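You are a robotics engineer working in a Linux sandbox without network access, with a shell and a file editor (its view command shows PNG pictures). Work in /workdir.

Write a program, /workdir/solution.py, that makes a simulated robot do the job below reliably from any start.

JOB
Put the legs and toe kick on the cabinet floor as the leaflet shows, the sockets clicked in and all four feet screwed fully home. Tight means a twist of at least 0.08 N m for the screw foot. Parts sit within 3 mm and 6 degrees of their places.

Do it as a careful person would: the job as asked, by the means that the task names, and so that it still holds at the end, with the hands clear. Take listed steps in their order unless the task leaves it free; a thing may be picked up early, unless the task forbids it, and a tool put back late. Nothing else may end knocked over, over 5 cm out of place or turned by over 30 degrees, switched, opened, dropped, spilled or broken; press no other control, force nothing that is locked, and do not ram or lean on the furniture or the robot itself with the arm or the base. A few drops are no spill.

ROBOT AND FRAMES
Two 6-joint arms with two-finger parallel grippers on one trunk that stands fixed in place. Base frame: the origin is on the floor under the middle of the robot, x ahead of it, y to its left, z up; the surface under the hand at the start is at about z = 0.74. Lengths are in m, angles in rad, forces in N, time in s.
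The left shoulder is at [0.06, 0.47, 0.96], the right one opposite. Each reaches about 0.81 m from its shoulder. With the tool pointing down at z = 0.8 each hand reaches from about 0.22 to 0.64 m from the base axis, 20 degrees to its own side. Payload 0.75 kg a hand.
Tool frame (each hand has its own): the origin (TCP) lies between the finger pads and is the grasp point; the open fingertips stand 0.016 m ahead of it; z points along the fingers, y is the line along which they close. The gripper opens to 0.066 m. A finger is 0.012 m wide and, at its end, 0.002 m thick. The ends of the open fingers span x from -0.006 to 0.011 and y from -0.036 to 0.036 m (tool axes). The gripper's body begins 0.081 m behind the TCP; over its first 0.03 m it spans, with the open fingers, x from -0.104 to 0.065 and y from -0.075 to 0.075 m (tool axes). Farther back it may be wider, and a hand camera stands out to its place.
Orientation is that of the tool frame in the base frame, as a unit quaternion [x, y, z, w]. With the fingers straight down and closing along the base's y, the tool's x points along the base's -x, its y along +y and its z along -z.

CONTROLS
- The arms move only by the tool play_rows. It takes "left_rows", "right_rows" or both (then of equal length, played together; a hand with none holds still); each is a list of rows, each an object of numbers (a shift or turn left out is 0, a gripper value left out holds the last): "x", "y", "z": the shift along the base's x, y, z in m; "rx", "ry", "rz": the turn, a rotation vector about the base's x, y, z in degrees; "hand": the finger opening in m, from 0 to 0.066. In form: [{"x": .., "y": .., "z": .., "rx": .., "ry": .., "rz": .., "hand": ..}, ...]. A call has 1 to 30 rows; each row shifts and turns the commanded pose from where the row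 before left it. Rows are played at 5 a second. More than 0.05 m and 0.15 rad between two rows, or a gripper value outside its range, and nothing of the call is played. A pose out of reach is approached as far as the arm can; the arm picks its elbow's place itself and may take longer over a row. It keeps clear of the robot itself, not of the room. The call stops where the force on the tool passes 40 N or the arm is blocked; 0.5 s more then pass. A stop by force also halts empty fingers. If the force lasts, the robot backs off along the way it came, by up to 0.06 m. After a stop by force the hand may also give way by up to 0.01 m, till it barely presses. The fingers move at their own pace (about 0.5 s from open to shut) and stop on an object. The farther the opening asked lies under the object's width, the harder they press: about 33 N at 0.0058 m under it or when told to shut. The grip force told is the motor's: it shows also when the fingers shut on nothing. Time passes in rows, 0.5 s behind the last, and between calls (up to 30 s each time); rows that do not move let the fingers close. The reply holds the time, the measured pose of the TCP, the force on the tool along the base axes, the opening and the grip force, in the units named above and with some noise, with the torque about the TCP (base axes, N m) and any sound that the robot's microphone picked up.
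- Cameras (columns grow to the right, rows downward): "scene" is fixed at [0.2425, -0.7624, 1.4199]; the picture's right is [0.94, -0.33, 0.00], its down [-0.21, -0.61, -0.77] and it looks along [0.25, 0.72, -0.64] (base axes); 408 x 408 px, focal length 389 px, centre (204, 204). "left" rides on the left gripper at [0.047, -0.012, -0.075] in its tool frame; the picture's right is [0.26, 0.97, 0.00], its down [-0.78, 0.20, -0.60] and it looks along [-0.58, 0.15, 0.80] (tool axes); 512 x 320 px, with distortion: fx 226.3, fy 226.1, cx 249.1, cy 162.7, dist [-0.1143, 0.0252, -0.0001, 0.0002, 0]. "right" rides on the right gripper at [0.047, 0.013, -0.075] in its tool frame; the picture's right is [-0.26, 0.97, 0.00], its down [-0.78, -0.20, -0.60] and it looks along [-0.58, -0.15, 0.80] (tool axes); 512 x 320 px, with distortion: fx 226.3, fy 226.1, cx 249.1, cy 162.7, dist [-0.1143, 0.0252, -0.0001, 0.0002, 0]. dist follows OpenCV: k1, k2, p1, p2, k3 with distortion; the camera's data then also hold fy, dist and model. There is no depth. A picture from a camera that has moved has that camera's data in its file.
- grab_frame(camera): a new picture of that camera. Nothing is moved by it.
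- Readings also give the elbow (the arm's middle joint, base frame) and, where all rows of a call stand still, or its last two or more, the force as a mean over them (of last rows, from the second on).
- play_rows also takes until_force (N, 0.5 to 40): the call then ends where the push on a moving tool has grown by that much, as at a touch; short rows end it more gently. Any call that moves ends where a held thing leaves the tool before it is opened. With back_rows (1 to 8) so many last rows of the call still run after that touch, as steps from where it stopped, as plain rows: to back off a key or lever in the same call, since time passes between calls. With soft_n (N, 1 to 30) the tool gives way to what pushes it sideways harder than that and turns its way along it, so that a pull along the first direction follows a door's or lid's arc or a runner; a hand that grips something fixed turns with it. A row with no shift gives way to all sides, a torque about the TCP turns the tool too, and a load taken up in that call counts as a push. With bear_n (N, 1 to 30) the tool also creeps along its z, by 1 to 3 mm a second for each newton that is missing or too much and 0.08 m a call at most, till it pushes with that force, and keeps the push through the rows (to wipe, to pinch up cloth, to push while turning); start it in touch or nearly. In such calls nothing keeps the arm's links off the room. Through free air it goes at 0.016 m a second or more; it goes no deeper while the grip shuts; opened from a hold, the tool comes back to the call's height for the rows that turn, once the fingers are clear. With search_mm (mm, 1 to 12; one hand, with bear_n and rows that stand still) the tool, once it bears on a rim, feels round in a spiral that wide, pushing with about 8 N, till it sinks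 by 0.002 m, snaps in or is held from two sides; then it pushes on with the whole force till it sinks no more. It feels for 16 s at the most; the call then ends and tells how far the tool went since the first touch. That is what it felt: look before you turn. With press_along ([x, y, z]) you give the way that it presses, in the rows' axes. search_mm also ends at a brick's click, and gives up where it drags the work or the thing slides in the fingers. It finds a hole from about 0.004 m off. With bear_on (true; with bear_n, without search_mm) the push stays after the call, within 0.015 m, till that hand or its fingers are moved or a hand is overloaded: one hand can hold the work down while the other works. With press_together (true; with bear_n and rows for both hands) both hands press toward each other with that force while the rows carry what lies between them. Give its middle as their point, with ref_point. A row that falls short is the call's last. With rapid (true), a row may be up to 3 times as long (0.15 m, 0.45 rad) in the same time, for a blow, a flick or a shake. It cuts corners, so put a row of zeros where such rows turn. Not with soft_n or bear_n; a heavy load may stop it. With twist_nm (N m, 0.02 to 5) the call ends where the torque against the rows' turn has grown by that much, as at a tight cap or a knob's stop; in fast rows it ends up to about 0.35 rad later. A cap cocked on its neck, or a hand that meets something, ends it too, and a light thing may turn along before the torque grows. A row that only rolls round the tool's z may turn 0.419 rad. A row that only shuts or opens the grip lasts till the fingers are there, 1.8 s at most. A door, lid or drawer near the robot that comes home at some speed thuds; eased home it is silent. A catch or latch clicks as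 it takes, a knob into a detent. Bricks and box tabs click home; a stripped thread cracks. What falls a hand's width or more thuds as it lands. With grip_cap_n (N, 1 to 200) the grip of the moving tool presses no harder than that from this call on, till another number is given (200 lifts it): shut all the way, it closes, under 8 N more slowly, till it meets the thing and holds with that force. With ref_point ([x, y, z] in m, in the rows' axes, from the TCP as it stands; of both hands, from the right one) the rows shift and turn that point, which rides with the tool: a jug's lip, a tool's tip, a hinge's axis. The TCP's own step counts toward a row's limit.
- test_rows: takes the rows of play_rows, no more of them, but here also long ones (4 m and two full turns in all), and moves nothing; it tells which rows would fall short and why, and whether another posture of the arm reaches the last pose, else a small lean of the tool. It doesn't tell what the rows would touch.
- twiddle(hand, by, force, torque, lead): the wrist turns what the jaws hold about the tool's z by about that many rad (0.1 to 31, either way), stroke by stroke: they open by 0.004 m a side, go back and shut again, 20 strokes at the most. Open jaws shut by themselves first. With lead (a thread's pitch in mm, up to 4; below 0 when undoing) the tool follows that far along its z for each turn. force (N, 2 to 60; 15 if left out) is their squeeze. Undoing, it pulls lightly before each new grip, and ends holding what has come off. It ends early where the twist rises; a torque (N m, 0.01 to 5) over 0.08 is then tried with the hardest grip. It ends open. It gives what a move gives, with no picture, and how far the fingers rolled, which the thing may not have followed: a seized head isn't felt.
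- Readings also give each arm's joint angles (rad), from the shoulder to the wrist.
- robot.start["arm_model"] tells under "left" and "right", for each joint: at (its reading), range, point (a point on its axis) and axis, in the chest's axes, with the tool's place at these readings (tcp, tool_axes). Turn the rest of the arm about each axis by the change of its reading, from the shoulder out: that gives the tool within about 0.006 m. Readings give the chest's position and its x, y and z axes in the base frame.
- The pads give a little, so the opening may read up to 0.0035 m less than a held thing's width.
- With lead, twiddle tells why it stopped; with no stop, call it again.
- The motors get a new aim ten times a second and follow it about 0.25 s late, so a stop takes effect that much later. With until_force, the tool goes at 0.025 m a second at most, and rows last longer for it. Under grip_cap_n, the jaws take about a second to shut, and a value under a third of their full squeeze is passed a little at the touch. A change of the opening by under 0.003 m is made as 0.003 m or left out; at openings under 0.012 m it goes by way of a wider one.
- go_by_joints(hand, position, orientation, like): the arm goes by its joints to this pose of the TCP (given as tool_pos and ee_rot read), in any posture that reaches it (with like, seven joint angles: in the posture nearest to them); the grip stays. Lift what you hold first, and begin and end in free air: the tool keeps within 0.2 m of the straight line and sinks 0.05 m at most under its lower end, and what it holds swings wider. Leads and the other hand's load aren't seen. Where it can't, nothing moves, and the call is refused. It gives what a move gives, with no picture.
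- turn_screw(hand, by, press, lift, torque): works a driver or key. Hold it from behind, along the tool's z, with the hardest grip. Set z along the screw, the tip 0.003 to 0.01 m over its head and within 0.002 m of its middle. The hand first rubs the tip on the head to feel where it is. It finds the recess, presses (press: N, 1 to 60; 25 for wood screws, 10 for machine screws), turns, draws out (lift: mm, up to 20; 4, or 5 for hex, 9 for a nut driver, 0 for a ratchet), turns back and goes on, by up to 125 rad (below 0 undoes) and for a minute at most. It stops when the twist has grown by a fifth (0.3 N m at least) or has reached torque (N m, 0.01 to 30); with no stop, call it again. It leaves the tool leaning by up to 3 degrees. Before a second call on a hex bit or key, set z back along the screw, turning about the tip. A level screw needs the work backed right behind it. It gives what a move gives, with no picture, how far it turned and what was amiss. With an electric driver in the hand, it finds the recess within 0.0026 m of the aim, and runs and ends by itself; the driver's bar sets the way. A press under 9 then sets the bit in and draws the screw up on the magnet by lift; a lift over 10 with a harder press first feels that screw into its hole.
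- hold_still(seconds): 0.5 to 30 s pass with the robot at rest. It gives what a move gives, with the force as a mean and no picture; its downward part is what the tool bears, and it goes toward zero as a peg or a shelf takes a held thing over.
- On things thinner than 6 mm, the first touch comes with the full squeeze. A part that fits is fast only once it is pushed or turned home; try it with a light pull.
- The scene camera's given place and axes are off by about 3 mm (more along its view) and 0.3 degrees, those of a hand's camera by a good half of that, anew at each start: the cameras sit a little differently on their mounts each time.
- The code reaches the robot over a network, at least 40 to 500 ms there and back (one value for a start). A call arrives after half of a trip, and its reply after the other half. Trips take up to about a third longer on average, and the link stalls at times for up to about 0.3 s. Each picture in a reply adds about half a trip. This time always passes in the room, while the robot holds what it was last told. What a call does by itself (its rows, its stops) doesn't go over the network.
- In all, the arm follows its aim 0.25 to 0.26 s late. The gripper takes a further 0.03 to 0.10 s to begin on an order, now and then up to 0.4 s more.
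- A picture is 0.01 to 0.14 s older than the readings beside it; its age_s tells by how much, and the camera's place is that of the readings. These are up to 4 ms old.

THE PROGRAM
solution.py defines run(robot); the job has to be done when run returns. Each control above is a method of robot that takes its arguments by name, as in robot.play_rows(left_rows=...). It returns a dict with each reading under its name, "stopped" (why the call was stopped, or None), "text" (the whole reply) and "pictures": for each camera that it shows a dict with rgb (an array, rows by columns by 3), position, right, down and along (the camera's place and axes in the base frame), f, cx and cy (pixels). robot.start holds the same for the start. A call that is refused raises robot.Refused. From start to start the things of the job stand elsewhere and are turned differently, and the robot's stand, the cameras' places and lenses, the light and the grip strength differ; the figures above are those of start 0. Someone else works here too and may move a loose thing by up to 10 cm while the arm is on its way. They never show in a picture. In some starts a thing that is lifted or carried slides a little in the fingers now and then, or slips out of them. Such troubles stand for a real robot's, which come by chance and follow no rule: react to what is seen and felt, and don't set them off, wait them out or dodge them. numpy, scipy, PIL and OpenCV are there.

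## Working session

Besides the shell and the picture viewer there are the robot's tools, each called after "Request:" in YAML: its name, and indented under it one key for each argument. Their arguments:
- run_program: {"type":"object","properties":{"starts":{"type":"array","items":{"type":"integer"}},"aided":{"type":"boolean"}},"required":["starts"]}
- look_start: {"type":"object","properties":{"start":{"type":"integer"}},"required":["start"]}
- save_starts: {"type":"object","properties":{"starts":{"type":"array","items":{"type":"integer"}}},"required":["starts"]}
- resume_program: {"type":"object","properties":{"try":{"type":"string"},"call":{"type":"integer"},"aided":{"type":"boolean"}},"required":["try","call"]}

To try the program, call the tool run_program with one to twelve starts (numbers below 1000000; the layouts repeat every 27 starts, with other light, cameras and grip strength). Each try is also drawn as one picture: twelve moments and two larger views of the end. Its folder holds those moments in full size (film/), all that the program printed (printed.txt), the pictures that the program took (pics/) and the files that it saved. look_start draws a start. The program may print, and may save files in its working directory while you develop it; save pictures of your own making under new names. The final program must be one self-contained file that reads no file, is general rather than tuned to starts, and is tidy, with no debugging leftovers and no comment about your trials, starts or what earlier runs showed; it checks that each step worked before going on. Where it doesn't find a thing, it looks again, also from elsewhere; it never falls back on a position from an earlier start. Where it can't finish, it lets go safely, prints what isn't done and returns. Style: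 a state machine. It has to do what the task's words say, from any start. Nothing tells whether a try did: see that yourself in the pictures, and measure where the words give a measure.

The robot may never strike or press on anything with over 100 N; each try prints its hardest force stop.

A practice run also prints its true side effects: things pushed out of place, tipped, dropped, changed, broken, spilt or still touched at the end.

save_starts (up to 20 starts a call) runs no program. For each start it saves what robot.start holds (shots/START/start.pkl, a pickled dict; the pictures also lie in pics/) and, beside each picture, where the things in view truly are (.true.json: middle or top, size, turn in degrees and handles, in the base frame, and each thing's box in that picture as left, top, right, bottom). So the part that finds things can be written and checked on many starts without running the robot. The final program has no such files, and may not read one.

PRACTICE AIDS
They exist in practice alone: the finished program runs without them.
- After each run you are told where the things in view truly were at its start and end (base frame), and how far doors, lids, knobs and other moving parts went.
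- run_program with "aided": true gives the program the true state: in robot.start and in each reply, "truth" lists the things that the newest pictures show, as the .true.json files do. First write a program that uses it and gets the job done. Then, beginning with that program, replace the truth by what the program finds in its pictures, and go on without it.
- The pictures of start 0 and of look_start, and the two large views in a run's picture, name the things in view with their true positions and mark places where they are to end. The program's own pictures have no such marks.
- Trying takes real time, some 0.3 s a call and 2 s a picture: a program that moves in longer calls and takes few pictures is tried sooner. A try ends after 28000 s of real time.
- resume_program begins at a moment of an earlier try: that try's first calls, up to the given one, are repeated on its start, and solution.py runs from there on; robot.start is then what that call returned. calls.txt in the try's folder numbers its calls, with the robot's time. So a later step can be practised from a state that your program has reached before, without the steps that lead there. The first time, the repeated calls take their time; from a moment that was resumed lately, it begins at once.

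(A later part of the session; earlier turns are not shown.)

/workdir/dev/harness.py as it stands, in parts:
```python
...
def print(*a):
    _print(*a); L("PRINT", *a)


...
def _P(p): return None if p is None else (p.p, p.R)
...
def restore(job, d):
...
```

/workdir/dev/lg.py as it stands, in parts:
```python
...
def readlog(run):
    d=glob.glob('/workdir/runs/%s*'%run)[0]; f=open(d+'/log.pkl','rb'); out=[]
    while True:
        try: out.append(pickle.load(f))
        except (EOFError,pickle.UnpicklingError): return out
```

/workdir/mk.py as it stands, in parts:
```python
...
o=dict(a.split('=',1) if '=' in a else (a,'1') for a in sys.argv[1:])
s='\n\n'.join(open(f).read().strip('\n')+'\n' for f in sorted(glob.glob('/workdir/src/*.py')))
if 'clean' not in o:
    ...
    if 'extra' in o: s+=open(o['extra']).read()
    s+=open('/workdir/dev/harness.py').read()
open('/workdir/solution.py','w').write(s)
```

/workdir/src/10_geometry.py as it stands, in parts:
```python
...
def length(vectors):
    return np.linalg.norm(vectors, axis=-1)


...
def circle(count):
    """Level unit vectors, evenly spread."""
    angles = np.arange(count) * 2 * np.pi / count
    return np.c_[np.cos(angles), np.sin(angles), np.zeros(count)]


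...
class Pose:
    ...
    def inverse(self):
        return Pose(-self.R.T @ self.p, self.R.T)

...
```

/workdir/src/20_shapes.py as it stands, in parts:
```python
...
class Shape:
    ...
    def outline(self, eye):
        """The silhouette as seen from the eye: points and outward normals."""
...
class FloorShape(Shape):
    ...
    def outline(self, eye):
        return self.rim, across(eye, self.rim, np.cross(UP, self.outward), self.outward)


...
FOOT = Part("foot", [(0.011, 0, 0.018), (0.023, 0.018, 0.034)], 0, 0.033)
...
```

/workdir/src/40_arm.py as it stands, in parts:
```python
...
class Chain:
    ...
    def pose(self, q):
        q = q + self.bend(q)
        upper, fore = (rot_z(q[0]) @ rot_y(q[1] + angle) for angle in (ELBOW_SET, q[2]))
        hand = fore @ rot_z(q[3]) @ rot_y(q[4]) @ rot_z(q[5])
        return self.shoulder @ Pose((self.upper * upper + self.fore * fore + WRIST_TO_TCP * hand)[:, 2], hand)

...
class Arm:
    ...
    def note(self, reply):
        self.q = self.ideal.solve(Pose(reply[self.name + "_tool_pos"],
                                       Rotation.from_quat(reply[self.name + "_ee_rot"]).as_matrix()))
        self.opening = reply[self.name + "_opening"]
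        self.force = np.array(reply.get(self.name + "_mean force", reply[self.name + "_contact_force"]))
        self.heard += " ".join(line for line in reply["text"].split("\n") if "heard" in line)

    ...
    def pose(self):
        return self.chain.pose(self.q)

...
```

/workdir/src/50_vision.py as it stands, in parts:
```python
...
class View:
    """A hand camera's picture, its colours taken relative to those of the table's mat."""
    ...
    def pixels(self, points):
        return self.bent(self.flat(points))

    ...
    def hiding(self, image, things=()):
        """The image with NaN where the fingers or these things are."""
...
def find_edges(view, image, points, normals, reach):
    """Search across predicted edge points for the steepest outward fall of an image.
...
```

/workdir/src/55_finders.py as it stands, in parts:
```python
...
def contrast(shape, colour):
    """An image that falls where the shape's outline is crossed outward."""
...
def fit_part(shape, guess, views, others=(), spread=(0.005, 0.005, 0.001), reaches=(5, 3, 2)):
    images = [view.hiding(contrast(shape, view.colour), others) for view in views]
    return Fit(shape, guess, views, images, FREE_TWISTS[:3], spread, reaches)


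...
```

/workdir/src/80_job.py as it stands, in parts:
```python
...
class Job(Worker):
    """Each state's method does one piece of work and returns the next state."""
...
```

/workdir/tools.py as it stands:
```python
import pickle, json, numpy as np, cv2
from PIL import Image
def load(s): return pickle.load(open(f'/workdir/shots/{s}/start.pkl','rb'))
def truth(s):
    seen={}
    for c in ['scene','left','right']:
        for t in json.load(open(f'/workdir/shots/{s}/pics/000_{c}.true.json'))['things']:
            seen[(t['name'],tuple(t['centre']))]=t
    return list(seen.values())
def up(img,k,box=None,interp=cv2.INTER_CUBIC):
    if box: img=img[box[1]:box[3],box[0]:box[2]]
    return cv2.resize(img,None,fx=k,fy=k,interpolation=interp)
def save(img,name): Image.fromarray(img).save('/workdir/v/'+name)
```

```bash
cd /workdir && cat src/70_skills*
```

```text
# ---------------------------------------------------------------- skills

# Looks at the floor for the calibration: height, tilt, spin, lean.
FLOOR_LOOKS = ((1.05, 10, 0), (1.02, 15, 75), (1.0, 25, 150), (0.94, 0, 30), (0.92, 25, 0), (0.98, 10, -20, 20),
               (1.02, 15, -75), (1.0, 25, -150))
# Looks at an arm's own half of the table: spot, height, tilt, spin.
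TABLE_LOOKS = (((0.42, 0.03), 1.05, 10, 0), ((0.62, 0.12), 1.03, 10, -45), ((0.64, 0.30), 1.02, 0, 0),
               ((0.62, 0.44), 1.02, 0, 50), ((0.40, 0.42), 1.04, -15, 0), ((0.38, 0.28), 1.02, 0, 60))
OTHER_LOOKS = (((0.66, 0.0), 1.02, 20, 20), ((0.70, 0.22), 1.0, 10, 70), ((0.56, 0.50), 1.02, 0, -70),
               ((0.32, 0.50), 1.02, -10, -60), ((0.30, 0.12), 1.02, 0, 90))
TABLE_SPOTS = lattice(np.arange(0.2, 0.8, 0.004), np.arange(-0.62, 0.62, 0.004), [TABLE])
PARTS = (SOCKET, LEG, FOOT)
FLOOR_DOUBT = (0.005, 0.005, 0.0015, 0.005, 0.005, 0.03)
# Offsets to try in turn where a thing does not go in.
SEARCH = [0.0004 * max(n - 1, 0) * rot_z(2.4 * n)[0] for n in range(8)]
KICK_SLANT = 0.07
ROLL_RANGE = 2.8
TIGHT = 0.12


def standing_on(floor, spots):
    """The spots, raised to the floor's top where they lie within it."""
    inside = (abs(floor.inverse @ spots) < FLOOR_HALF)[:, :2].all(1)
    return np.c_[spots[:, :2], TABLE + FLOOR_THICKNESS * inside]


def level(pose):
    return upright(*pose.p[:2], yaw=pose.yaw)


class Worker:
    """The two arms, the scene as they know it, and what they can do in it."""

    def __init__(self, robot):
        self.robot, self.scene = robot, Scene()
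        self.arms = [Arm(robot, "left"), Arm(robot, "right")]

    # ------------------------------------------------------------ getting about

    def other(self, arm):
        return self.arms[arm is self.arms[0]]

    def travel(self, arm, goal, opening=OPEN):
        """Take a hand and its load to a pose, clear of all known things."""
        body = hand_shape(OPEN).skin
        if arm.carried:
            body = np.vstack([hand_shape(arm.carried.shape.grip_width).skin, arm.carried.skin])
        things = self.scene.things() if self.scene.floor else []
        for _ in range(3):
            path = route(arm, goal, body, things, 0.016 if arm.carried else 0.03)
            if not arm.follow(path, rest=1, hand=None if arm.carried else opening):
                return
            arm.engage()
        raise Trouble(f"the {arm.name} arm is held up")

    def park(self, arm):
        rest = arm.stance(np.array([0.3, 0.42 * arm.side, 1.02]))
        if length(arm.pose.p - rest.p) > 0.06:
            self.travel(arm, rest)

    def use(self, arm):
        self.park(self.other(arm))

    def approach(self, arm, tool):
        """The last way to a grasp, along the fingers."""
        arm.move(backed(tool, 0.012), step=0.012)
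        arm.move(tool, step=0.006, rest=1)
        if arm.settle(tool, within=0.0015) > 0.004:
            raise Trouble(f"the {arm.name} hand did not get to its grasp")

    def grip(self, arm, shape):
        arm.set_fingers(0.0)
        if abs(arm.opening - shape.grip_width) > 0.004:
            raise Trouble(f"the {arm.name} hand missed the {shape.name}")

    def let_go(self, arm, opening=OPEN, distance=HOVER):
        arm.carried = None
        arm.set_fingers(opening)
        path = next(filter(None, (arm.line(arm.pose, backed(arm.pose, distance * share)) for share in (1, 0.6, 0.3))), [])
        arm.follow(path, rest=1)

    # ------------------------------------------------------------ looking

    def look(self, arm):
        return View(arm, self.robot.grab_frame(camera=arm.name)["pictures"][arm.name])

    def look_round(self, looks):
        views = []
        for arm in sorted(self.arms, key=lambda arm: abs(arm.pose.p[1])):
            self.use(arm)
            for (x, y), *angles in looks:
                self.travel(arm, arm.viewpoint((x, y * arm.side), *angles))
                views.append(self.look(arm))
        return views

    def calibrate(self):
        """Look at the floor in many postures and work out the errors of both arms."""
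        sightings, floor = [], None
        for arm in self.arms:
            self.use(arm)
            for number, angles in enumerate(FLOOR_LOOKS):
                target = [0.41, 0, 0] if floor is None else floor.p
                self.travel(arm, arm.viewpoint(target + 0.03 * arm.side * np.array([0, 1, 0]), *angles))
                view = self.look(arm)
                guess = floor if sightings and sightings[-1][0].arm is arm else spot_floor([view])
                fit = fit_floor(view, guess)
                if fit.share > 0.7 and fit.count > 60:
                    sightings.append((view, fit))
                    floor = calibrate(self.arms, sightings, guess if floor is None else floor)
            if sum(view.arm is arm for view, _ in sightings) < len(FLOOR_LOOKS) - 2:
                raise Trouble("the cabinet floor was not seen well")
        self.scene.floor = Thing(FLOOR, floor)
        behind = (floor @ FLOOR.skin)[:, 0].max()
        self.scene.rack = Thing(Shape("rack", [Box([0, -0.16, 0], [0.09, 0.16, 0.03])]), upright(behind + 0.002, floor.p[1]))
        for view, _ in sightings:
            view.update()
        return [view for view, _ in sightings]

    def take_stock(self, views=()):
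        """Find the floor, the toe kick and all loose parts; what is missing is sought from elsewhere."""
        views = list(views)
        for looks in (TABLE_LOOKS, OTHER_LOOKS):
            views += self.look_round(looks)
            if self.read_scene(views):
                return

    def read_scene(self, views):
        """Bring the scene up to date from these pictures; tells whether everything was found."""
        scene = self.scene
        for guess in (lambda: scene.floor.pose, lambda: spot_floor(views)):
            scene.floor.pose = guess()
            images = [view.hiding(view.colour[..., 0], scene.built()) for view in views]
            fit = Fit(FLOOR, scene.floor.pose, views, images, LEVEL_TWISTS, (0.01, 0.01, 0.05), (8, 5, 3, 2))
            if fit.share > 0.55:
                scene.floor.pose = fit.pose
                break
        else:
            return False
        held = [arm.carried.shape for arm in self.arms if arm.carried]
        complete, scene.kick, scene.loose = True, None, []
        if not scene.kick_hung and KICK not in held:
            pose = spot_kick(views, scene.built())
            scene.kick, complete = pose and Thing(KICK, pose), pose is not None
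        others, spots = scene.built() + scene.movable(), standing_on(scene.floor.pose, TABLE_SPOTS)
        for part in PARTS:
            wanted = sum((part, hole) not in scene.placed for hole in range(4)) - held.count(part)
            found = spot_parts(part, views, others, spots, wanted)
            scene.loose += found
            complete &= len(found) == wanted
        return complete

    def see_floor(self, view):
        """The floor's pose as this view has it, which is what counts for the hand that took it."""
        scene = self.scene
        fit = fit_floor(view, scene.floor.pose, scene.built() + scene.movable(), FLOOR_DOUBT)
        if fit.share < 0.6 or fit.count < 25:
            raise Trouble("the cabinet floor is not where it was")
        scene.floor.pose = level(fit.pose)
        return fit.pose

    def see_carried(self, view):
        carried = view.arm.carried
        pose = fit_carried(view, carried)
        if pose is None:
            raise Trouble(f"the {carried.shape.name} sits badly in the hand")
        carried.pose = pose
        view.cover(Thing(carried.shape, view.tool @ pose))

    def check_surroundings(self, view, place):
        """Make sure that no unknown part stands near a place."""
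        spots = standing_on(self.scene.floor.pose, place + lattice(*[np.arange(-0.06, 0.061, 0.004)] * 2, [0]))
        for part in PARTS:
            if spot_parts(part, [view], self.scene.built() + self.scene.movable(), spots, 1):
                raise Trouble(f"a {part.name} has been moved")

    # ------------------------------------------------------------ small parts

    def pick(self, arm, thing, tool):
        scene, grasp = self.scene, thing.pose.inverse @ tool
        self.use(arm)
        for _ in range(3):
            self.travel(arm, backed(thing.pose @ grasp))
            view, others = self.look(arm), scene.built() + scene.movable(but=thing)
            spots = thing.pose.p + lattice(*[np.arange(-0.024, 0.025, 0.002)] * 2, [0])
            found = spot_parts(thing.shape, [view], others, spots, 1)
            if not found:
                raise Trouble(f"the {thing.shape.name} is not where it was")
            moved, thing.pose = length(found[0].pose.p - thing.pose.p), found[0].pose
            if moved < 0.008:
                break
            if effort(arm, thing.pose @ grasp, OPEN, scene.things(but=thing), 0.02) == np.inf:
                raise Trouble(f"the {thing.shape.name} needs another grasp")
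        self.approach(arm, thing.pose @ grasp)
        self.grip(arm, thing.shape)
        scene.loose.remove(thing)
        held = arm.pose.inverse @ thing.pose
        arm.carried = Thing(thing.shape, held.shifted([0, -(held @ grasp.p)[1], 0]))
        arm.move(arm.pose.shifted(0.02 * UP), step=0.01)

    def presenting(self, arm, place):
        """The tool pose that stands the carried part at a place, turned no more than needed."""
        part = arm.pose @ arm.carried.pose
        return Pose(place.p, matrix_of(np.cross(part.R[:, 2], place.R[:, 2])) @ part.R) @ arm.carried.pose.inverse

    def set_down(self, arm, tool, place):
        self.travel(arm, tool.shifted(0.02 * UP))
        view = self.look(arm)
        self.see_carried(view)
        self.check_surroundings(view, place.p)
        tool, part = self.presenting(arm, place), arm.carried.shape
        arm.move(tool.shifted(0.008 * UP), step=0.008, rest=1)
        arm.lower(tool.shifted(-0.003 * UP), arm.carried.pose.p)
        self.let_go(arm)
        self.scene.loose.append(Thing(part, place))

    def move_part(self, thing, arm, pick, rest):
        place = Pose((rest @ pick.inverse @ thing.pose).p)
        self.pick(arm, thing, pick)
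        self.set_down(arm, rest, place)

    def insert(self, arm, hole):
        """Put the carried part into its seat over a hole; a socket is pressed until it clicks."""
        scene, part = self.scene, arm.carried.shape
        seat, depth = scene.seat(part, hole), SEAT_DEPTH[part]
        cost, tool = best_turn(arm, scene.floor.pose @ seat, arm.carried.pose.inverse, scene.things(but_hole=hole),
                               depth + 0.02, scene.floor.pose.R @ unit(HOLES[hole]))
        if cost == np.inf:
            raise Trouble(f"the {part.name} cannot be brought to its seat")
        self.travel(arm, tool.shifted((depth + 0.018) * UP))
        for offset in SEARCH:
            view = self.look(arm)
            self.see_carried(view)
            tool, tip = self.presenting(arm, self.see_floor(view) @ seat).shifted(offset), arm.carried.pose.p
            arm.move(tool.shifted((depth + 0.010) * UP), step=0.008, rest=1)
            arm.settle(tool.shifted((depth + 0.007) * UP), tip, tries=2)
            if self.push_home(arm, tool, arm.lower(tool, tip)):
                break
            arm.press(0)
            arm.move(tool.shifted((depth + 0.016) * UP), step=0.008, rest=1)
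        else:
            raise Trouble(f"the {part.name} does not go in")
        arm.press(0)
        scene.placed.add((part, hole))
        self.let_go(arm)
        self.check_seated(arm, part, hole)

    def push_home(self, arm, tool, left):
        """Press the carried part down what is left of its way; tells whether it got there."""
        part = arm.carried.shape
        if part is SOCKET:
            arm.heard = ""
            for force in (10, 18, 25, 31):
                if arm.press(force) or "snap" in arm.heard:
                    break
            return "snap" in arm.heard
        if left > SEAT_DEPTH[part] - 0.004:
            return False
        arm.press(5)
        return arm.pose.p[2] - tool.p[2] < 0.004

    def check_seated(self, arm, part, hole):
        """Look whether a part is in its seat; returns that seat as this hand sees it."""
        scene, view = self.scene, self.look(arm)
        seat = self.see_floor(view) @ scene.seat(part, hole)
        fit = fit_part(part, seat, [view], scene.built(but_hole=hole), (0.002, 0.002, 0.004))
        if fit.share < 0.35 or length(fit.pose.p - seat.p) > 0.005:
            raise Trouble(f"the {part.name} is not in its seat")
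        return seat

    def screw(self, arm, hole):
        """Turn a foot home, stroke by stroke. It is pressed down so that its leg does not turn along."""
        scene = self.scene
        self.use(arm)
        seat = scene.mounted(FOOT, hole).pose
        above = backed(arm.stance(seat.p + FOOT.grip_height * UP), 0.045)
        if length(arm.pose.p - above.p) > 0.02:
            self.travel(arm, above)
        seat = self.see_floor(self.look(arm)) @ scene.seat(FOOT, hole)
        turned = 0.0
        for stroke in range(8):
            arm.roll(-ROLL_RANGE)
            sunk = min(turned / (2 * np.pi) * THREAD_PITCH, THREAD_LENGTH)
            lean = matrix_of(np.cross(-arm.pose.R[:, 2], seat.R[:, 2]))
            self.approach(arm, Pose(seat @ ((FOOT.grip_height - sunk) * UP), lean @ arm.pose.R))
            self.grip(arm, FOOT)
            arm.press(22)
            begin = arm.q[5]
            stopped = arm.roll(ROLL_RANGE, twist_nm=0.1)
            turned += arm.q[5] - begin
            tight = bool(stopped) and self.tighten(arm)
            arm.press(0)
            self.let_go(arm, distance=0.045 if tight else 0.014)
            if tight:
                scene.fast.add((FOOT, hole))
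                self.check_seated(arm, FOOT, hole)
                return
        raise Trouble("a foot does not get tight")

    def tighten(self, arm):
        """Tells whether the gripped foot withstands the full twist."""
        arm.press(27)
        stopped = arm.play([arm.aim + [0, 0, 0, 0, 0, 0.03 * i] for i in range(1, 7)], twist_nm=TIGHT)
        return "torque" in (stopped or "")

    # ------------------------------------------------------------ the floor

    def lead_floor(self, arm, hole, grasp, way):
        """Slide and turn the floor by a socket that is clicked in."""
        scene = self.scene
        self.use(arm)
        self.travel(arm, backed(scene.floor.pose @ grasp))
        expected = scene.floor.pose
        seen = self.see_floor(self.look(arm))
        if length(seen.p - expected.p) > 0.01:
            raise Trouble("the cabinet floor has been moved")
        self.approach(arm, seen @ grasp)
        self.grip(arm, SOCKET)
        lift = (arm.pose.p[2] + 0.001 - (way[0] @ grasp).p[2]) * UP
        arm.follow([arm.chain.solve((pose @ grasp).shifted(lift)) for pose in way], rest=2)
        scene.floor.pose = level(arm.pose @ grasp.inverse)
        arm.press(0)
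        self.let_go(arm)
        view, pivot = self.look(arm), Pose(HOLES[hole])
        guesses = [scene.floor.pose @ pivot @ Pose([0, 0, 0], rot_z(turn)) @ pivot.inverse for turn in np.arange(-4, 5) * 0.07]
        scene.floor.pose = level(max((fit_floor(view, guess) for guess in guesses), key=lambda fit: fit.count).pose)
        self.see_floor(view)

    # ------------------------------------------------------------ the toe kick

    def pick_kick(self, arm, grasp, held):
        scene, kick = self.scene, self.scene.kick
        self.use(arm)
        views = []
        for pose in (arm.viewpoint(kick.pose @ (grasp.p * [0.6, 0, 0]), 0.98, 10, -20), backed(kick.pose @ grasp)):
            self.travel(arm, pose, KICK_OPENING if views else OPEN)
            views.append(self.look(arm))
            fit = fit_kick(kick.pose, views, scene.built() + scene.loose)
            if fit.share < 0.5:
                raise Trouble("the toe kick is not where it was")
            kick.pose = fit.pose
        self.approach(arm, kick.pose @ grasp)
        self.grip(arm, KICK)
        scene.kick, arm.carried = None, Thing(KICK, held.inverse)
        arm.move(arm.pose.shifted(0.03 * UP), step=0.01)

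    def move_kick(self, arm, grasp, held, place):
        self.pick_kick(arm, grasp, held)
        self.stand_kick(arm, place)

    def stand_kick(self, arm, place):
        tool = place @ arm.carried.pose.inverse
        self.travel(arm, tool.shifted(0.06 * UP))
        arm.move(tool.shifted(0.012 * UP), step=0.008, rest=1)
        arm.lower(tool.shifted(-0.004 * UP), arm.carried.pose.p)
        self.let_go(arm, KICK_OPENING)
        self.scene.kick = Thing(KICK, place)

    def watch_kick(self, arm, posts):
        """Look at the carried toe kick with both cameras; returns its pose, true to the floor."""
        scene, watcher, views = self.scene, self.other(arm), []
        kick = Thing(KICK, arm.pose @ arm.carried.pose)
        for post in sorted(posts, key=lambda post: length(post.p - watcher.pose.p)):
            if length(watcher.pose.p - post.p) > 0.02:
                self.travel(watcher, post)
            view = self.look(watcher)
            view.cover(Thing(hand_shape(KICK.grip_width), arm.pose))
            floor = fit_floor(view, scene.floor.pose, scene.built() + scene.loose + [kick], FLOOR_DOUBT)
            if floor.share < 0.6:
                raise Trouble("the cabinet floor is not where it was")
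            view.pose = scene.floor.pose @ floor.pose.inverse @ view.pose
            views.append(view)
        self.look(arm)
        fit = fit_held_kick(views, arm.pose, kick.pose, scene.built())
        if fit.share < 0.5:
            raise Trouble("the toe kick sits badly in the hand")
        arm.carried.pose = arm.pose.inverse @ fit.pose
        return fit.pose

    def hang_kick(self, arm):
        """Lower the carried toe kick over the front legs, aslant, so that its rings go on one by one."""
        scene = self.scene
        seat, posts = scene.floor.pose @ KICK_SEAT, watching_posts(scene, self.other(arm))
        tops = seat @ RING_MOUTHS + KICK_RISE * UP

        def tool(ring, first):
            """The tool pose that puts a ring's mouth on its leg, the first ring being the lower."""
            R = seat.R @ rot_y(KICK_SLANT * np.sign(RING_MOUTHS[first, 0]))
            return Pose(tops[ring] - R @ RING_MOUTHS[ring], R) @ arm.carried.pose.inverse

        first = reach_to(arm, tops).argmin()
        self.travel(arm, tool(first, first).shifted(0.02 * UP))
        tries = {0: iter(SEARCH), 1: iter(SEARCH)}
        while not (on := (self.watch_kick(arm, posts) @ RING_MOUTHS - tops)[:, 2] < -0.003).all():
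            first = on.argmax() if on.any() else first
            ring = 1 - first if on.any() else first
            offset = next(tries[ring], None)
            if offset is None:
                raise Trouble("the toe kick does not go over the legs")
            goal, tip = tool(ring, first).shifted(offset), arm.carried.pose @ RING_MOUTHS[ring]
            if (arm.pose @ tip - tops[ring])[2] < 0.004:
                arm.move(arm.pose.shifted(0.006 * UP), step=0.004, rest=1)
            arm.move(goal.shifted(0.009 * UP), step=0.008, rest=1)
            arm.settle(goal.shifted(0.007 * UP), tip, tries=2)
            arm.lower(goal.shifted(-0.008 * UP), tip)
        goal = seat @ arm.carried.pose.inverse
        arm.move(goal.shifted((KICK_RISE - 0.02) * UP), step=0.004, rest=1)
        arm.lower(goal.shifted(-0.002 * UP), arm.carried.pose.p, 0.007)
        arm.press(5)
        arm.press(0)
        scene.kick_hung = True
        self.let_go(arm, KICK_OPENING)
        self.park(self.other(arm))
```

```bash
cd /workdir && cat src/80_job* && cat dev/harness.py && cat dev/pics.py dev/lg.py
```

```text
# ---------------------------------------------------------------- the state machine

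class State(Enum):
    CALIBRATE = auto()
    SOCKETS = auto()
    LEGS = auto()
    KICK = auto()
    FEET = auto()
    CHECK = auto()
    RECOVER = auto()
    GIVE_UP = auto()
    DONE = auto()


class Job(Worker):
    """Each state's method does one piece of work and returns the next state."""

    MOST_TROUBLES, MOST_STEPS = 14, 120

    def __init__(self, robot):
        super().__init__(robot)
        self.state, self.troubles, self.steps = State.CALIBRATE, 0, 0

    def run(self):
        while self.state is not State.DONE:
            self.step()

    def step(self):
        handler = getattr(self, "on_" + self.state.name.lower())
        self.steps += 1
        try:
            self.state = handler()
        except (Trouble, self.robot.Refused) as trouble:
            print(f"{self.state.name}: {trouble}")
            self.troubles += 1
            self.state = State.DONE if self.state is State.GIVE_UP else State.RECOVER
        if self.state is not State.DONE and (self.troubles > self.MOST_TROUBLES or self.steps > self.MOST_STEPS):
            self.state = State.GIVE_UP

    def next_stage(self):
        """The first of the leaflet's steps that is not finished."""
        scene = self.scene
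        for unfinished, state in ((scene.open_holes(SOCKET), State.SOCKETS), (scene.open_holes(LEG), State.LEGS),
                                  (not scene.kick_hung, State.KICK), (scene.open_holes(FOOT), State.FEET)):
            if unfinished:
                return state
        return State.CHECK

    def on_calibrate(self):
        for arm in self.arms:
            arm.engage()
        self.take_stock(self.calibrate())
        return self.next_stage()

    def on_sockets(self):
        self.work_on(SOCKET)
        return self.next_stage()

    def on_legs(self):
        self.work_on(LEG)
        return self.next_stage()

    def on_kick(self):
        if self.scene.kick is None:
            raise Trouble("the toe kick is not found")
        if not self.bring_floor_near():
            plan = plan_hanging(self.scene, hanging_grasps(self.scene, self.arms), self.scene.kick.pose)
            if plan is None:
                self.stage_kick()
            else:
                _, arm, grasp = plan
                self.pick_kick(arm, grasp, grasp)
                self.hang_kick(arm)
        return self.next_stage()

    def on_feet(self):
        loose = [hole for hole in self.scene.open_holes(FOOT) if (FOOT, hole) in self.scene.placed]
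        if loose:
            self.screw(self.arm_for(loose[0]), loose[0])
        else:
            self.work_on(FOOT)
        return self.next_stage()

    def on_check(self):
        for arm in self.arms:
            self.park(arm)
        return State.DONE

    def on_recover(self):
        for arm in self.arms:
            if not arm.carried:
                self.let_go(arm)
        if self.scene.floor is None:
            return State.CALIBRATE
        self.take_stock()
        return self.next_stage()

    def on_give_up(self):
        return State.DONE

    # ------------------------------------------------------------ choosing what to do

    def arm_for(self, hole):
        return min(self.arms, key=lambda arm: reach_to(arm, self.scene.floor.pose @ HOLES[hole]))

    def work_on(self, part):
        """Put in one part of a kind, or do what has to come first."""
        scene = self.scene
        spots = {hole: scene.floor.pose @ HOLES[hole] for hole in scene.open_holes(part)}
        holes = [hole for hole, spot in spots.items() if reach_to(self.arm_for(hole), spot) < EASY_REACH + 0.01]
        if (part is not SOCKET or not holes) and self.bring_floor_near():
            return
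        loose = [thing for thing in scene.loose if thing.shape is part]
        if not loose:
            raise Trouble(f"a {part.name} is not found")
        pairs = sorted(product(loose, holes or spots), key=lambda pair: length(pair[0].pose.p - spots[pair[1]]))
        for thing, hole in pairs:
            arm = self.arm_for(hole)
            cost, tool = best_turn(arm, thing.pose, part_grasp(part), scene.things(but=thing))
            if cost < 2:
                self.pick(arm, thing, tool)
                self.insert(arm, hole)
                if part is not FOOT:
                    scene.fast.add((part, hole))
                return
        for thing, hole in pairs:
            plan = plan_move(scene, self.arms, thing, self.arm_for(hole), spots[hole])
            if plan:
                return self.move_part(thing, *plan)
        for thing in loose:
            blockers, room = in_the_way(scene, self.arms, thing)
            if blockers:
                return self.move_aside(blockers, room)
        raise Trouble(f"no {part.name} can be reached")

    def bring_floor_near(self):
        """Do one thing toward having all holes in easy reach; False if they already are."""
        scene = self.scene
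        if worst_reach(self.arms, scene.floor.pose) < EASY_REACH + 0.01:
            return False
        way, blockers = plan_floor(scene, self.arms)
        if blockers:
            self.move_aside(blockers, [Thing(FLOOR, pose) for pose in way[::-2]])
            return True
        handle = way and plan_handle(scene, self.arms, way)
        if not handle:
            raise Trouble("the cabinet floor cannot be brought into reach")
        self.lead_floor(*handle, way)
        return True

    def move_aside(self, blockers, keep_out):
        for thing in blockers:
            plan = thing.shape is not KICK and plan_move(self.scene, self.arms, thing, keep_out=keep_out)
            if plan:
                return self.move_part(thing, *plan)
        if self.scene.kick not in blockers:
            raise Trouble("a part that is in the way cannot be moved")
        return self.stage_kick(keep_out)

    def stage_kick(self, keep_out=()):
        """Stand the toe kick where a hand can take it by its middle, or make room for that."""
        plan = plan_kick_move(self.scene, self.arms, hanging_grasps(self.scene, self.arms), keep_out)
        if plan is None:
            raise Trouble("the toe kick cannot be brought into reach")
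        arm, grasp, held, place, blockers = plan
        if blockers:
            return self.move_aside(blockers, [Thing(KICK, place)])
        return self.move_kick(arm, grasp, held, place)


def run(robot):
    Job(robot).run()


# ================================================================ development harness
import pickle as _pk, time as _time, os as _os, traceback as _tb
np.set_printoptions(precision=1, suppress=True, linewidth=200)
_SH = {"cabinet floor": FLOOR, "socket": SOCKET, "leg": LEG, "foot": FOOT, "toe kick": KICK}
_TN = {"socket": "leg socket", "leg": "cabinet leg", "foot": "screw foot", "toe kick": "toe kick", "cabinet floor": "cabinet floor"}
_LOG = open("log.txt", "w")
_print = print
_depth = [0]


def L(*a):
    _print("  " * _depth[0] + " ".join(str(x) for x in a), file=_LOG, flush=True)


def print(*a):
    _print(*a); L("PRINT", *a)


class Proxy:
    def __init__(s, robot, n=0):
        s.r, s.start, s.Refused, s.n, s.truth, s.clock = robot, robot.start, robot.Refused, n, robot.start.get("truth"), 0
        s.f = open("log.pkl", "wb"); _pk.dump(("start", n, {}, dict(robot.start)), s.f)

    def __getattr__(s, name):
        def call(**k):
            try:
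                rep = getattr(s.r, name)(**k)
            except s.Refused as e:
                L("REFUSED", name, e); raise
            s.n += 1; s.clock = rep.get("clock", s.clock)
            if rep.get("truth"): s.truth = rep["truth"]
            _pk.dump((name, s.n, k, dict(rep)), s.f); s.f.flush()
            extra = [l for l in rep["text"].split("\n") if "heard" in l or "short" in l or "reach" in l]
            if name != "grab_frame":
                a = "left" if "left_rows" in k or k.get("hand") == "left" else "right"
                rows = k.get(a + "_rows", [])
                if VERBOSE or rep["stopped"] or extra:
                    L("#%d t%.0f" % (s.n, s.clock), a[0], len(rows), {x: y for x, y in k.items() if "rows" not in x and name == "play_rows"} or "", "p", np.array(rep[a + "_tool_pos"]) * 1e3,
                      "F", np.array(rep.get(a + "_mean force", rep[a + "_contact_force"])), "M", np.array(rep[a + "_moment"]) * 100,
                      "o%.1f" % (rep[a + "_opening"] * 1e3), rep["stopped"] or "", *extra)
            else:
                s.pic = s.n
            return rep
        return call


def _P(p): return None if p is None else (p.p, p.R)
def _T(t): return None if t is None else (t.shape.name, _P(t.pose))
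def _t(d): return None if d is None else Thing(_SH[d[0]], Pose(*d[1]))


def export(job):
    sc = job.scene
    return dict(state=job.state.name, floor=_T(sc.floor), kick=_T(sc.kick), rack=sc.rack and _P(sc.rack.pose), loose=[_T(t) for t in sc.loose],
                placed=[(p.name, h) for p, h in sc.placed], fast=[(p.name, h) for p, h in sc.fast], hung=sc.kick_hung,
                arms=[dict(errors=a.chain.errors, mat=a.mat, carried=_T(a.carried), q=a.q, opening=a.opening, mount=_P(a.mount), aim=a.aim, lead=a.lead) for a in job.arms])


def restore(job, d):
    sc = job.scene
    job.state = State[d["state"]]; sc.floor, sc.kick, sc.loose = _t(d["floor"]), _t(d["kick"]), [_t(t) for t in d["loose"]]
    sc.rack = d["rack"] and Thing(Shape("rack", [Box([0, -0.16, 0], [0.09, 0.16, 0.03])]), Pose(*d["rack"]))
    sc.placed = {(_SH[n], h) for n, h in d["placed"]}; sc.fast = {(_SH[n], h) for n, h in d["fast"]}; sc.kick_hung = d["hung"]
    for a, e in zip(job.arms, d["arms"]):
        a.chain = Chain(a.side, e["errors"]); a.mat, a.carried, a.q, a.opening, a.mount, a.aim, a.lead = e["mat"], _t(e["carried"]), e["q"], e["opening"], Pose(*e["mount"]), e["aim"], e["lead"]


def _fmt(x):
    if isinstance(x, Arm): return x.name[0].upper()
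    if isinstance(x, Thing): return "%s@%s" % (x.shape.name, _fmt(x.pose))
    if isinstance(x, Pose): return "<%s y%.1f l%.1f>" % (x.p * 1e3, np.degrees(x.yaw), np.degrees(min(x.lean, np.pi - x.lean)))
    if isinstance(x, Shape): return x.name
    if isinstance(x, Fit): return "%s share %.2f n %d" % (_fmt(x.pose), x.share, x.count)
    if isinstance(x, View): return "view"
    if isinstance(x, np.ndarray): return str(x * 1e3)
    if isinstance(x, (list, tuple)): return "[%d]" % len(x) if len(x) > 4 else "[" + ",".join(map(_fmt, x)) + "]"
    if isinstance(x, float): return '%.1f' % (x * 1e3)
    return str(x)


def _traced(owner, name, quiet=False):
    get, put = (owner.__getitem__, owner.__setitem__) if isinstance(owner, dict) else (lambda n: getattr(owner, n), lambda n, v: setattr(owner, n, v))
    try: f = get(name)
    except (KeyError, AttributeError): return

    def g(*a, **k):
        if not quiet: L(">", name, *[_fmt(x) for x in a if not isinstance(x, Worker)], "#%d" % _PX.n)
        _depth[0] += 1
        try:
            r = f(*a, **k)
        finally:
            _depth[0] -= 1
        if r is not None or quiet: L("  =" if not quiet else "=" + name + "#%d" % _PX.n, _fmt(r))
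        return r
    put(name, g)


for _n in TRACED: _traced(Job, _n)
for _n in QUIET: _traced(globals(), _n, True); _traced(Arm, _n, True)


def run(robot):
    global _PX
    d = None
    if RESUME:
        n, d = [c for c in _pk.load(open("/workdir/runs/%s/ck.pkl" % RESUME[0], "rb")) if c[0] == RESUME[1]][-1]
        if "pictures" not in robot.start or len(robot.start["pictures"]) < 3:
            robot.start["pictures"] = load_start(RESUME[0])["pictures"]
    _PX = Proxy(robot, RESUME[1] if RESUME else 0)
    job, cks, t0 = Job(_PX), [], _time.process_time()
    if d: restore(job, d)
    while job.state is not State.DONE:
        cks.append((_PX.n, export(job))); _pk.dump(cks, open("ck.pkl", "wb"))
        L("STEP", job.state.name, "call", _PX.n, "t%.0f cpu%.0f" % (_PX.clock, _time.process_time() - t0))
        if STOP(job): break
        try:
            job.step()
        except Exception:
            L(_tb.format_exc()); raise
    L("END call", _PX.n, "t%.0f cpu%.0f" % (_PX.clock, _time.process_time() - t0))
    _print("troubles", job.troubles, "calls", _PX.n)


def load_start(name):
    return _pk.load(open("/workdir/runs/%s/log.pkl" % name, "rb"))[3]
"""pics.py RUN n1,n2,... [zoom]: pictures of those calls, with truth lines"""
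import sys; sys.path[:0]=['/workdir/dev','/workdir']
from lg import *
from tools import *
L={n:(name,k,r) for name,n,k,r in readlog(sys.argv[1])}; ims=[]
for n in map(int,sys.argv[2].split(',')):
    while L[n][0]!='grab_frame': n-=1
    name,k,r=L[n]; im=r['pictures'][k['camera']]['rgb']; im=(255*(im/255.)**.7).astype(np.uint8); cv2.putText(im,'%d %s'%(n,k['camera']),(4,14),0,.5,(255,255,0),1); ims.append(im)
    if len(sys.argv)>3:
        for t in r.get('truth',[]):
            if any(w in t['name'] for w in sys.argv[3].split(',')): print(n,t['name'],t['centre'],t['yaw'],t.get('tilt'),t['size'])
c=min(3,len(ims)) if len(ims)!=4 else 2
while len(ims)%c: ims.append(ims[0]*0)
im=np.vstack([np.hstack(ims[i:i+c]) for i in range(0,len(ims),c)])
save(up(im,1.5) if c<3 else im,'a.png')
import pickle,glob,sys,numpy as np
def readlog(run):
    d=glob.glob('/workdir/runs/%s*'%run)[0]; f=open(d+'/log.pkl','rb'); out=[]
    while True:
        try: out.append(pickle.load(f))
        except (EOFError,pickle.UnpicklingError): return out
```

```bash
cd /workdir && python dev/pics.py 028_start1 418,405,406,394 foot; cat off.py; cat tools.py
```

```text
418 screw foot [0.38, -0.36, 0.757] -117.0 0 [0.048, 0.048, 0.034]
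418 screw foot [0.463, -0.224, 0.757] 177.0 0 [0.048, 0.048, 0.034]
418 screw foot [0.298, -0.313, 0.757] -62.0 0 [0.048, 0.048, 0.034]
418 screw foot [0.539, -0.234, 0.757] 169.0 0 [0.048, 0.048, 0.034]
405 screw foot [0.38, -0.36, 0.757] -117.0 0 [0.048, 0.048, 0.034]
405 screw foot [0.463, -0.224, 0.757] 177.0 0 [0.048, 0.048, 0.034]
405 screw foot [0.298, -0.313, 0.757] -62.0 0 [0.048, 0.048, 0.034]
405 screw foot [0.539, -0.234, 0.757] 169.0 0 [0.048, 0.048, 0.034]
405 screw foot [0.38, -0.36, 0.757] -117.0 0 [0.048, 0.048, 0.034]
405 screw foot [0.463, -0.224, 0.757] 177.0 0 [0.048, 0.048, 0.034]
405 screw foot [0.298, -0.313, 0.757] -62.0 0 [0.048, 0.048, 0.034]
405 screw foot [0.539, -0.234, 0.757] 169.0 0 [0.048, 0.048, 0.034]
393 screw foot [0.38, -0.36, 0.757] -117.0 0 [0.048, 0.048, 0.034]
393 screw foot [0.463, -0.224, 0.757] 177.0 0 [0.048, 0.048, 0.034]
393 screw foot [0.539, -0.234, 0.757] 169.0 0 [0.048, 0.048, 0.034]
import glob,sys,time,os
from tools import *
np.set_printoptions(precision=1,suppress=True,linewidth=190)
exec(compile(''.join(open(f).read() for f in sorted(glob.glob('/workdir/src/[1-5]*.py'))),'src','exec'))
def draw(v,items,g=.6):
    im=(255*np.clip(v.colour/2.6,0,1)**g).astype(np.uint8); im=up(im,2)
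    for sh,po in items:
        P,N=sh.outline(po.inverse@v.pose.p)
        for u in v.pixels(po@P):
            if abs(u).max()<2000: cv2.circle(im,tuple(np.round((u*2+.5)*4).astype(int).tolist()),4,(255,0,0),-1,cv2.LINE_AA,2)
    return im
def grid(ims,n,k=1):
    ims=list(ims)
    while len(ims)%n: ims.append(ims[0]*0)
    im=np.vstack([np.hstack(ims[i:i+n]) for i in range(0,len(ims),n)]); save(cv2.resize(im,None,fx=k,fy=k,interpolation=cv2.INTER_AREA) if k!=1 else im,'a.png')
def survey(s):
    o=pickle.load(open('/workdir/exp/surveys.pkl','rb'))[s]; D=pickle.load(open('/workdir/'+o['file'],'rb'))
    class R: start=D['start']
    arms={n:Arm(R,n) for n in('left','right')}
    for n,a in arms.items(): a.chain=Chain(a.side,o['errors'][n])
    V=[View(arms[n],pic) for n,pic,q,T in D['pics']]; floor=Pose(*o['floor'])
    tp=lambda t:upright(*t['centre'][:2],yaw=np.radians(t['yaw']))
    G=floor@tp([t for t in o['truth'] if t['name']=='cabinet floor'][0]).inverse
    return V,floor,[(t['name'],G@tp(t)) for t in o['truth']]
def oldviews(run,s):
    L=pickle.load(open(run+'/log.pkl','rb')); TH=pickle.load(open('/workdir/exp/th.pkl','rb'))
    class R: start=L[0][2]
    arms={n:Arm(R,n) for n in('left','right')}; V=[]
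    for n,a in arms.items():
        x,mt,mR=TH[s,n]; a.mount=Pose(mt,mR); a.chain=Chain(a.side,x[:23])
    for e in L:
        if e[0]=='grab_frame' and e[1]['camera']!='scene': v=View(arms[e[1]['camera']],e[2]['pictures'][e[1]['camera']]); v.truth=e[2].get('truth'); V.append(v)
        elif e[0] in('play_rows','go_by_joints','hold_still'):
            for a in arms.values(): a.note(e[2])
    return V
import pickle, json, numpy as np, cv2
from PIL import Image
def load(s): return pickle.load(open(f'/workdir/shots/{s}/start.pkl','rb'))
def truth(s):
    seen={}
    for c in ['scene','left','right']:
        for t in json.load(open(f'/workdir/shots/{s}/pics/000_{c}.true.json'))['things']:
            seen[(t['name'],tuple(t['centre']))]=t
    return list(seen.values())
def up(img,k,box=None,interp=cv2.INTER_CUBIC):
    if box: img=img[box[1]:box[3],box[0]:box[2]]
    return cv2.resize(img,None,fx=k,fy=k,interpolation=interp)
def save(img,name): Image.fromarray(img).save('/workdir/v/'+name)
```

View /workdir/v/a.png

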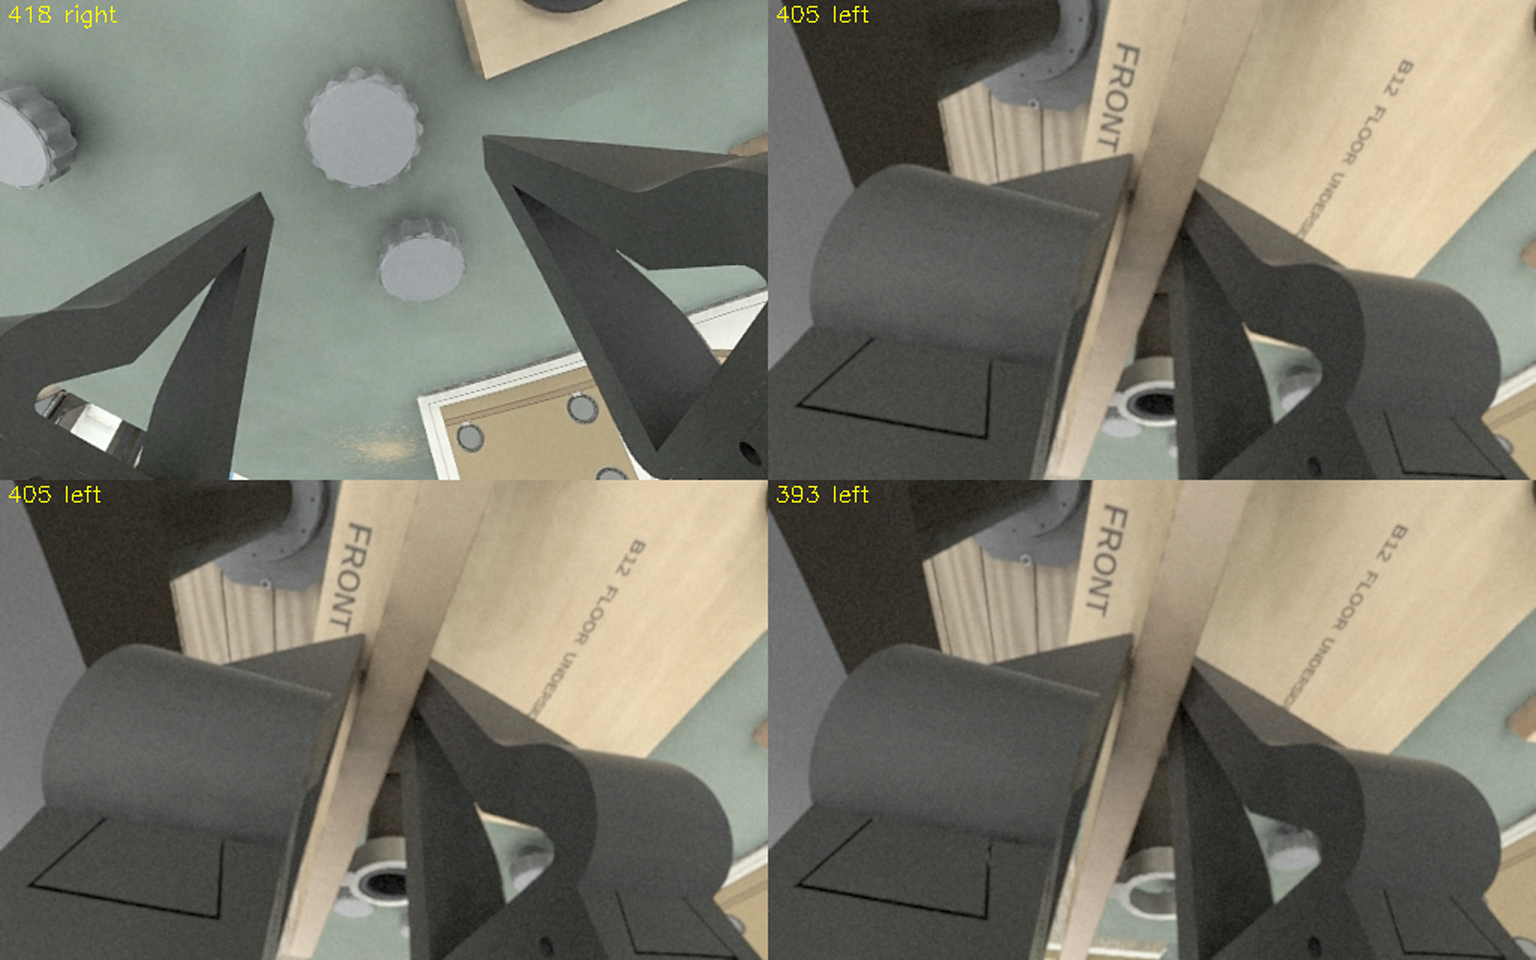

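```bash
cd /workdir && cat > dev/replay.py <<'EOF'
"""helpers: job,view = at(RUN, call) rebuilds the scene of the last checkpoint before a call and the view taken at that call"""
import sys,glob,pickle,os,numpy as np,cv2
sys.path[:0]=['/workdir/dev','/workdir']
from lg import readlog
from tools import *
np.set_printoptions(precision=1,suppress=True,linewidth=190)
exec(compile(''.join(open(f).read()+'\n' for f in sorted(glob.glob('/workdir/src/*.py'))),'src','exec'))
_h=open('/workdir/dev/harness.py').read()
exec(_h[_h.index('_SH = '):_h.index('_LOG =')]); exec(_h[_h.index('def _P('):_h.index('def _traced')])
_logs={}
def logof(run):
    if run not in _logs: _logs[run]=readlog(run)
    return _logs[run]
def startof(run):
    s=dict(logof(run)[0][3])
    if len(s.get('pictures',{}))<3: s['pictures']=load(int(glob.glob('/workdir/runs/%s*'%run)[0].split('start')[-1]))['pictures']
    return s
def at(run,call):
    d=glob.glob('/workdir/runs/%s*'%run)[0]; n0,ck=[c for c in pickle.load(open(d+'/ck.pkl','rb')) if c[0]<call][-1]
    class R: start=startof(run)
    job=Job(R); restore(job,ck); view=None
    for name,n,k,r in logof(run)[1:]:
        if n<=n0 or n>call: continue
        if name=='grab_frame':
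            if k['camera']!='scene':
                view=View(job.arms[k['camera']=='right'],r['pictures'][k['camera']]); view.truth=r.get('truth'); view.n=n
        else:
            job.arms['right_rows' in k or k.get('hand')=='right'].note(r)
    return job,view
def draw(v,items,g=.6,k=2,im=None):
    im=(255*np.clip(v.colour/2.6,0,1)**g).astype(np.uint8) if im is None else im; im=up(im,k)
    for sh,po in items:
        P,N=sh.outline(po.inverse@v.pose.p)
        for u in v.pixels(po@P):
            if abs(u).max()<2000: cv2.circle(im,tuple(np.round(((u+.5)*k-.5)*4).astype(int).tolist()),4,(255,0,0),-1,cv2.LINE_AA,2)
    return im
def grid(ims,n,k=1):
    ims=list(ims)
    while len(ims)%n: ims.append(ims[0]*0)
    im=np.vstack([np.hstack(ims[i:i+n]) for i in range(0,len(ims),n)]); save(cv2.resize(im,None,fx=k,fy=k,interpolation=cv2.INTER_AREA) if k!=1 else im,'a.png')
fmt=_fmt
EOF
cat > /tmp/t.py <<'EOF'
exec(open('/workdir/dev/replay.py').read())
job,v=at('028',418)
th=min(job.scene.loose,key=lambda t:length(t.pose.p-[.47,-.22,.74]))
f=fit_part(FOOT,th.pose,[v]); print(fmt(f))
im=v.hiding(contrast(FOOT,v.colour))
P,N=FOOT.outline(f.pose.inverse@v.pose.p)
o,s,sc=find_edges(v,im,f.pose@P,N,5); print(np.round(o,1).tolist(),np.round(s,1).tolist(),sc.mean())
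c=contrast(FOOT,v.colour); c=np.clip((c-c[100,150]+.3)*200,0,255).astype(np.uint8)
a=draw(v,[(FOOT,f.pose)],k=5)[100:800,850:1550]; b=draw(v,[(FOOT,f.pose)],k=5,im=np.dstack([c]*3))[100:800,850:1550]
grid([a,b],2)
EOF
python /tmp/t.py
```

```text
<[ 471.  -221.4  738.4] y0.0 l0.0> share 0.36 n 20
[-2.7, -1.1, -0.4, -2.2, -2.5, -2.0, -2.6, -4.7, -0.9, -1.9, 0.3, -1.1, -3.2, 0.2, -1.1, -1.9, -2.5, -2.3, -2.2, 1.3, -0.6, -2.2, 0.9, -3.2, -2.9, 1.1, 0.1, -1.6, -1.5, 1.4, 1.6, 0.1, 0.0, 1.6, -0.8, -1.0, 1.6, -0.9, -0.1, 1.2, -1.4, -1.5, 0.7, -1.4, -1.0, 0.7, -1.9, -1.7, 0.5, 1.2, 1.6, 1.8, 1.5, 1.9, 2.3, 2.2, 2.1, 1.9] [1.0, 1.0, 1.0, 1.0, 1.0, 1.0, 1.0, 1.0, 1.0, 1.0, 1.0, 1.0, 1.0, 1.0, 1.0, 1.0, 1.0, 1.0, 1.0, 1.0, 1.0, 1.0, 1.0, 1.0, 1.0, 1.0, 1.0, 1.0, 1.0, 1.0, 1.0, 1.0, 1.0, 1.0, 1.0, 1.0, 1.0, 1.0, 1.0, 1.0, 1.0, 1.0, 1.0, 1.0, 1.0, 1.0, 1.0, 1.0, 1.0, 1.0, 1.0, 1.0, 1.0, 1.0, 1.0, 1.0, 1.0, 1.0] 1664.9462128794864
```

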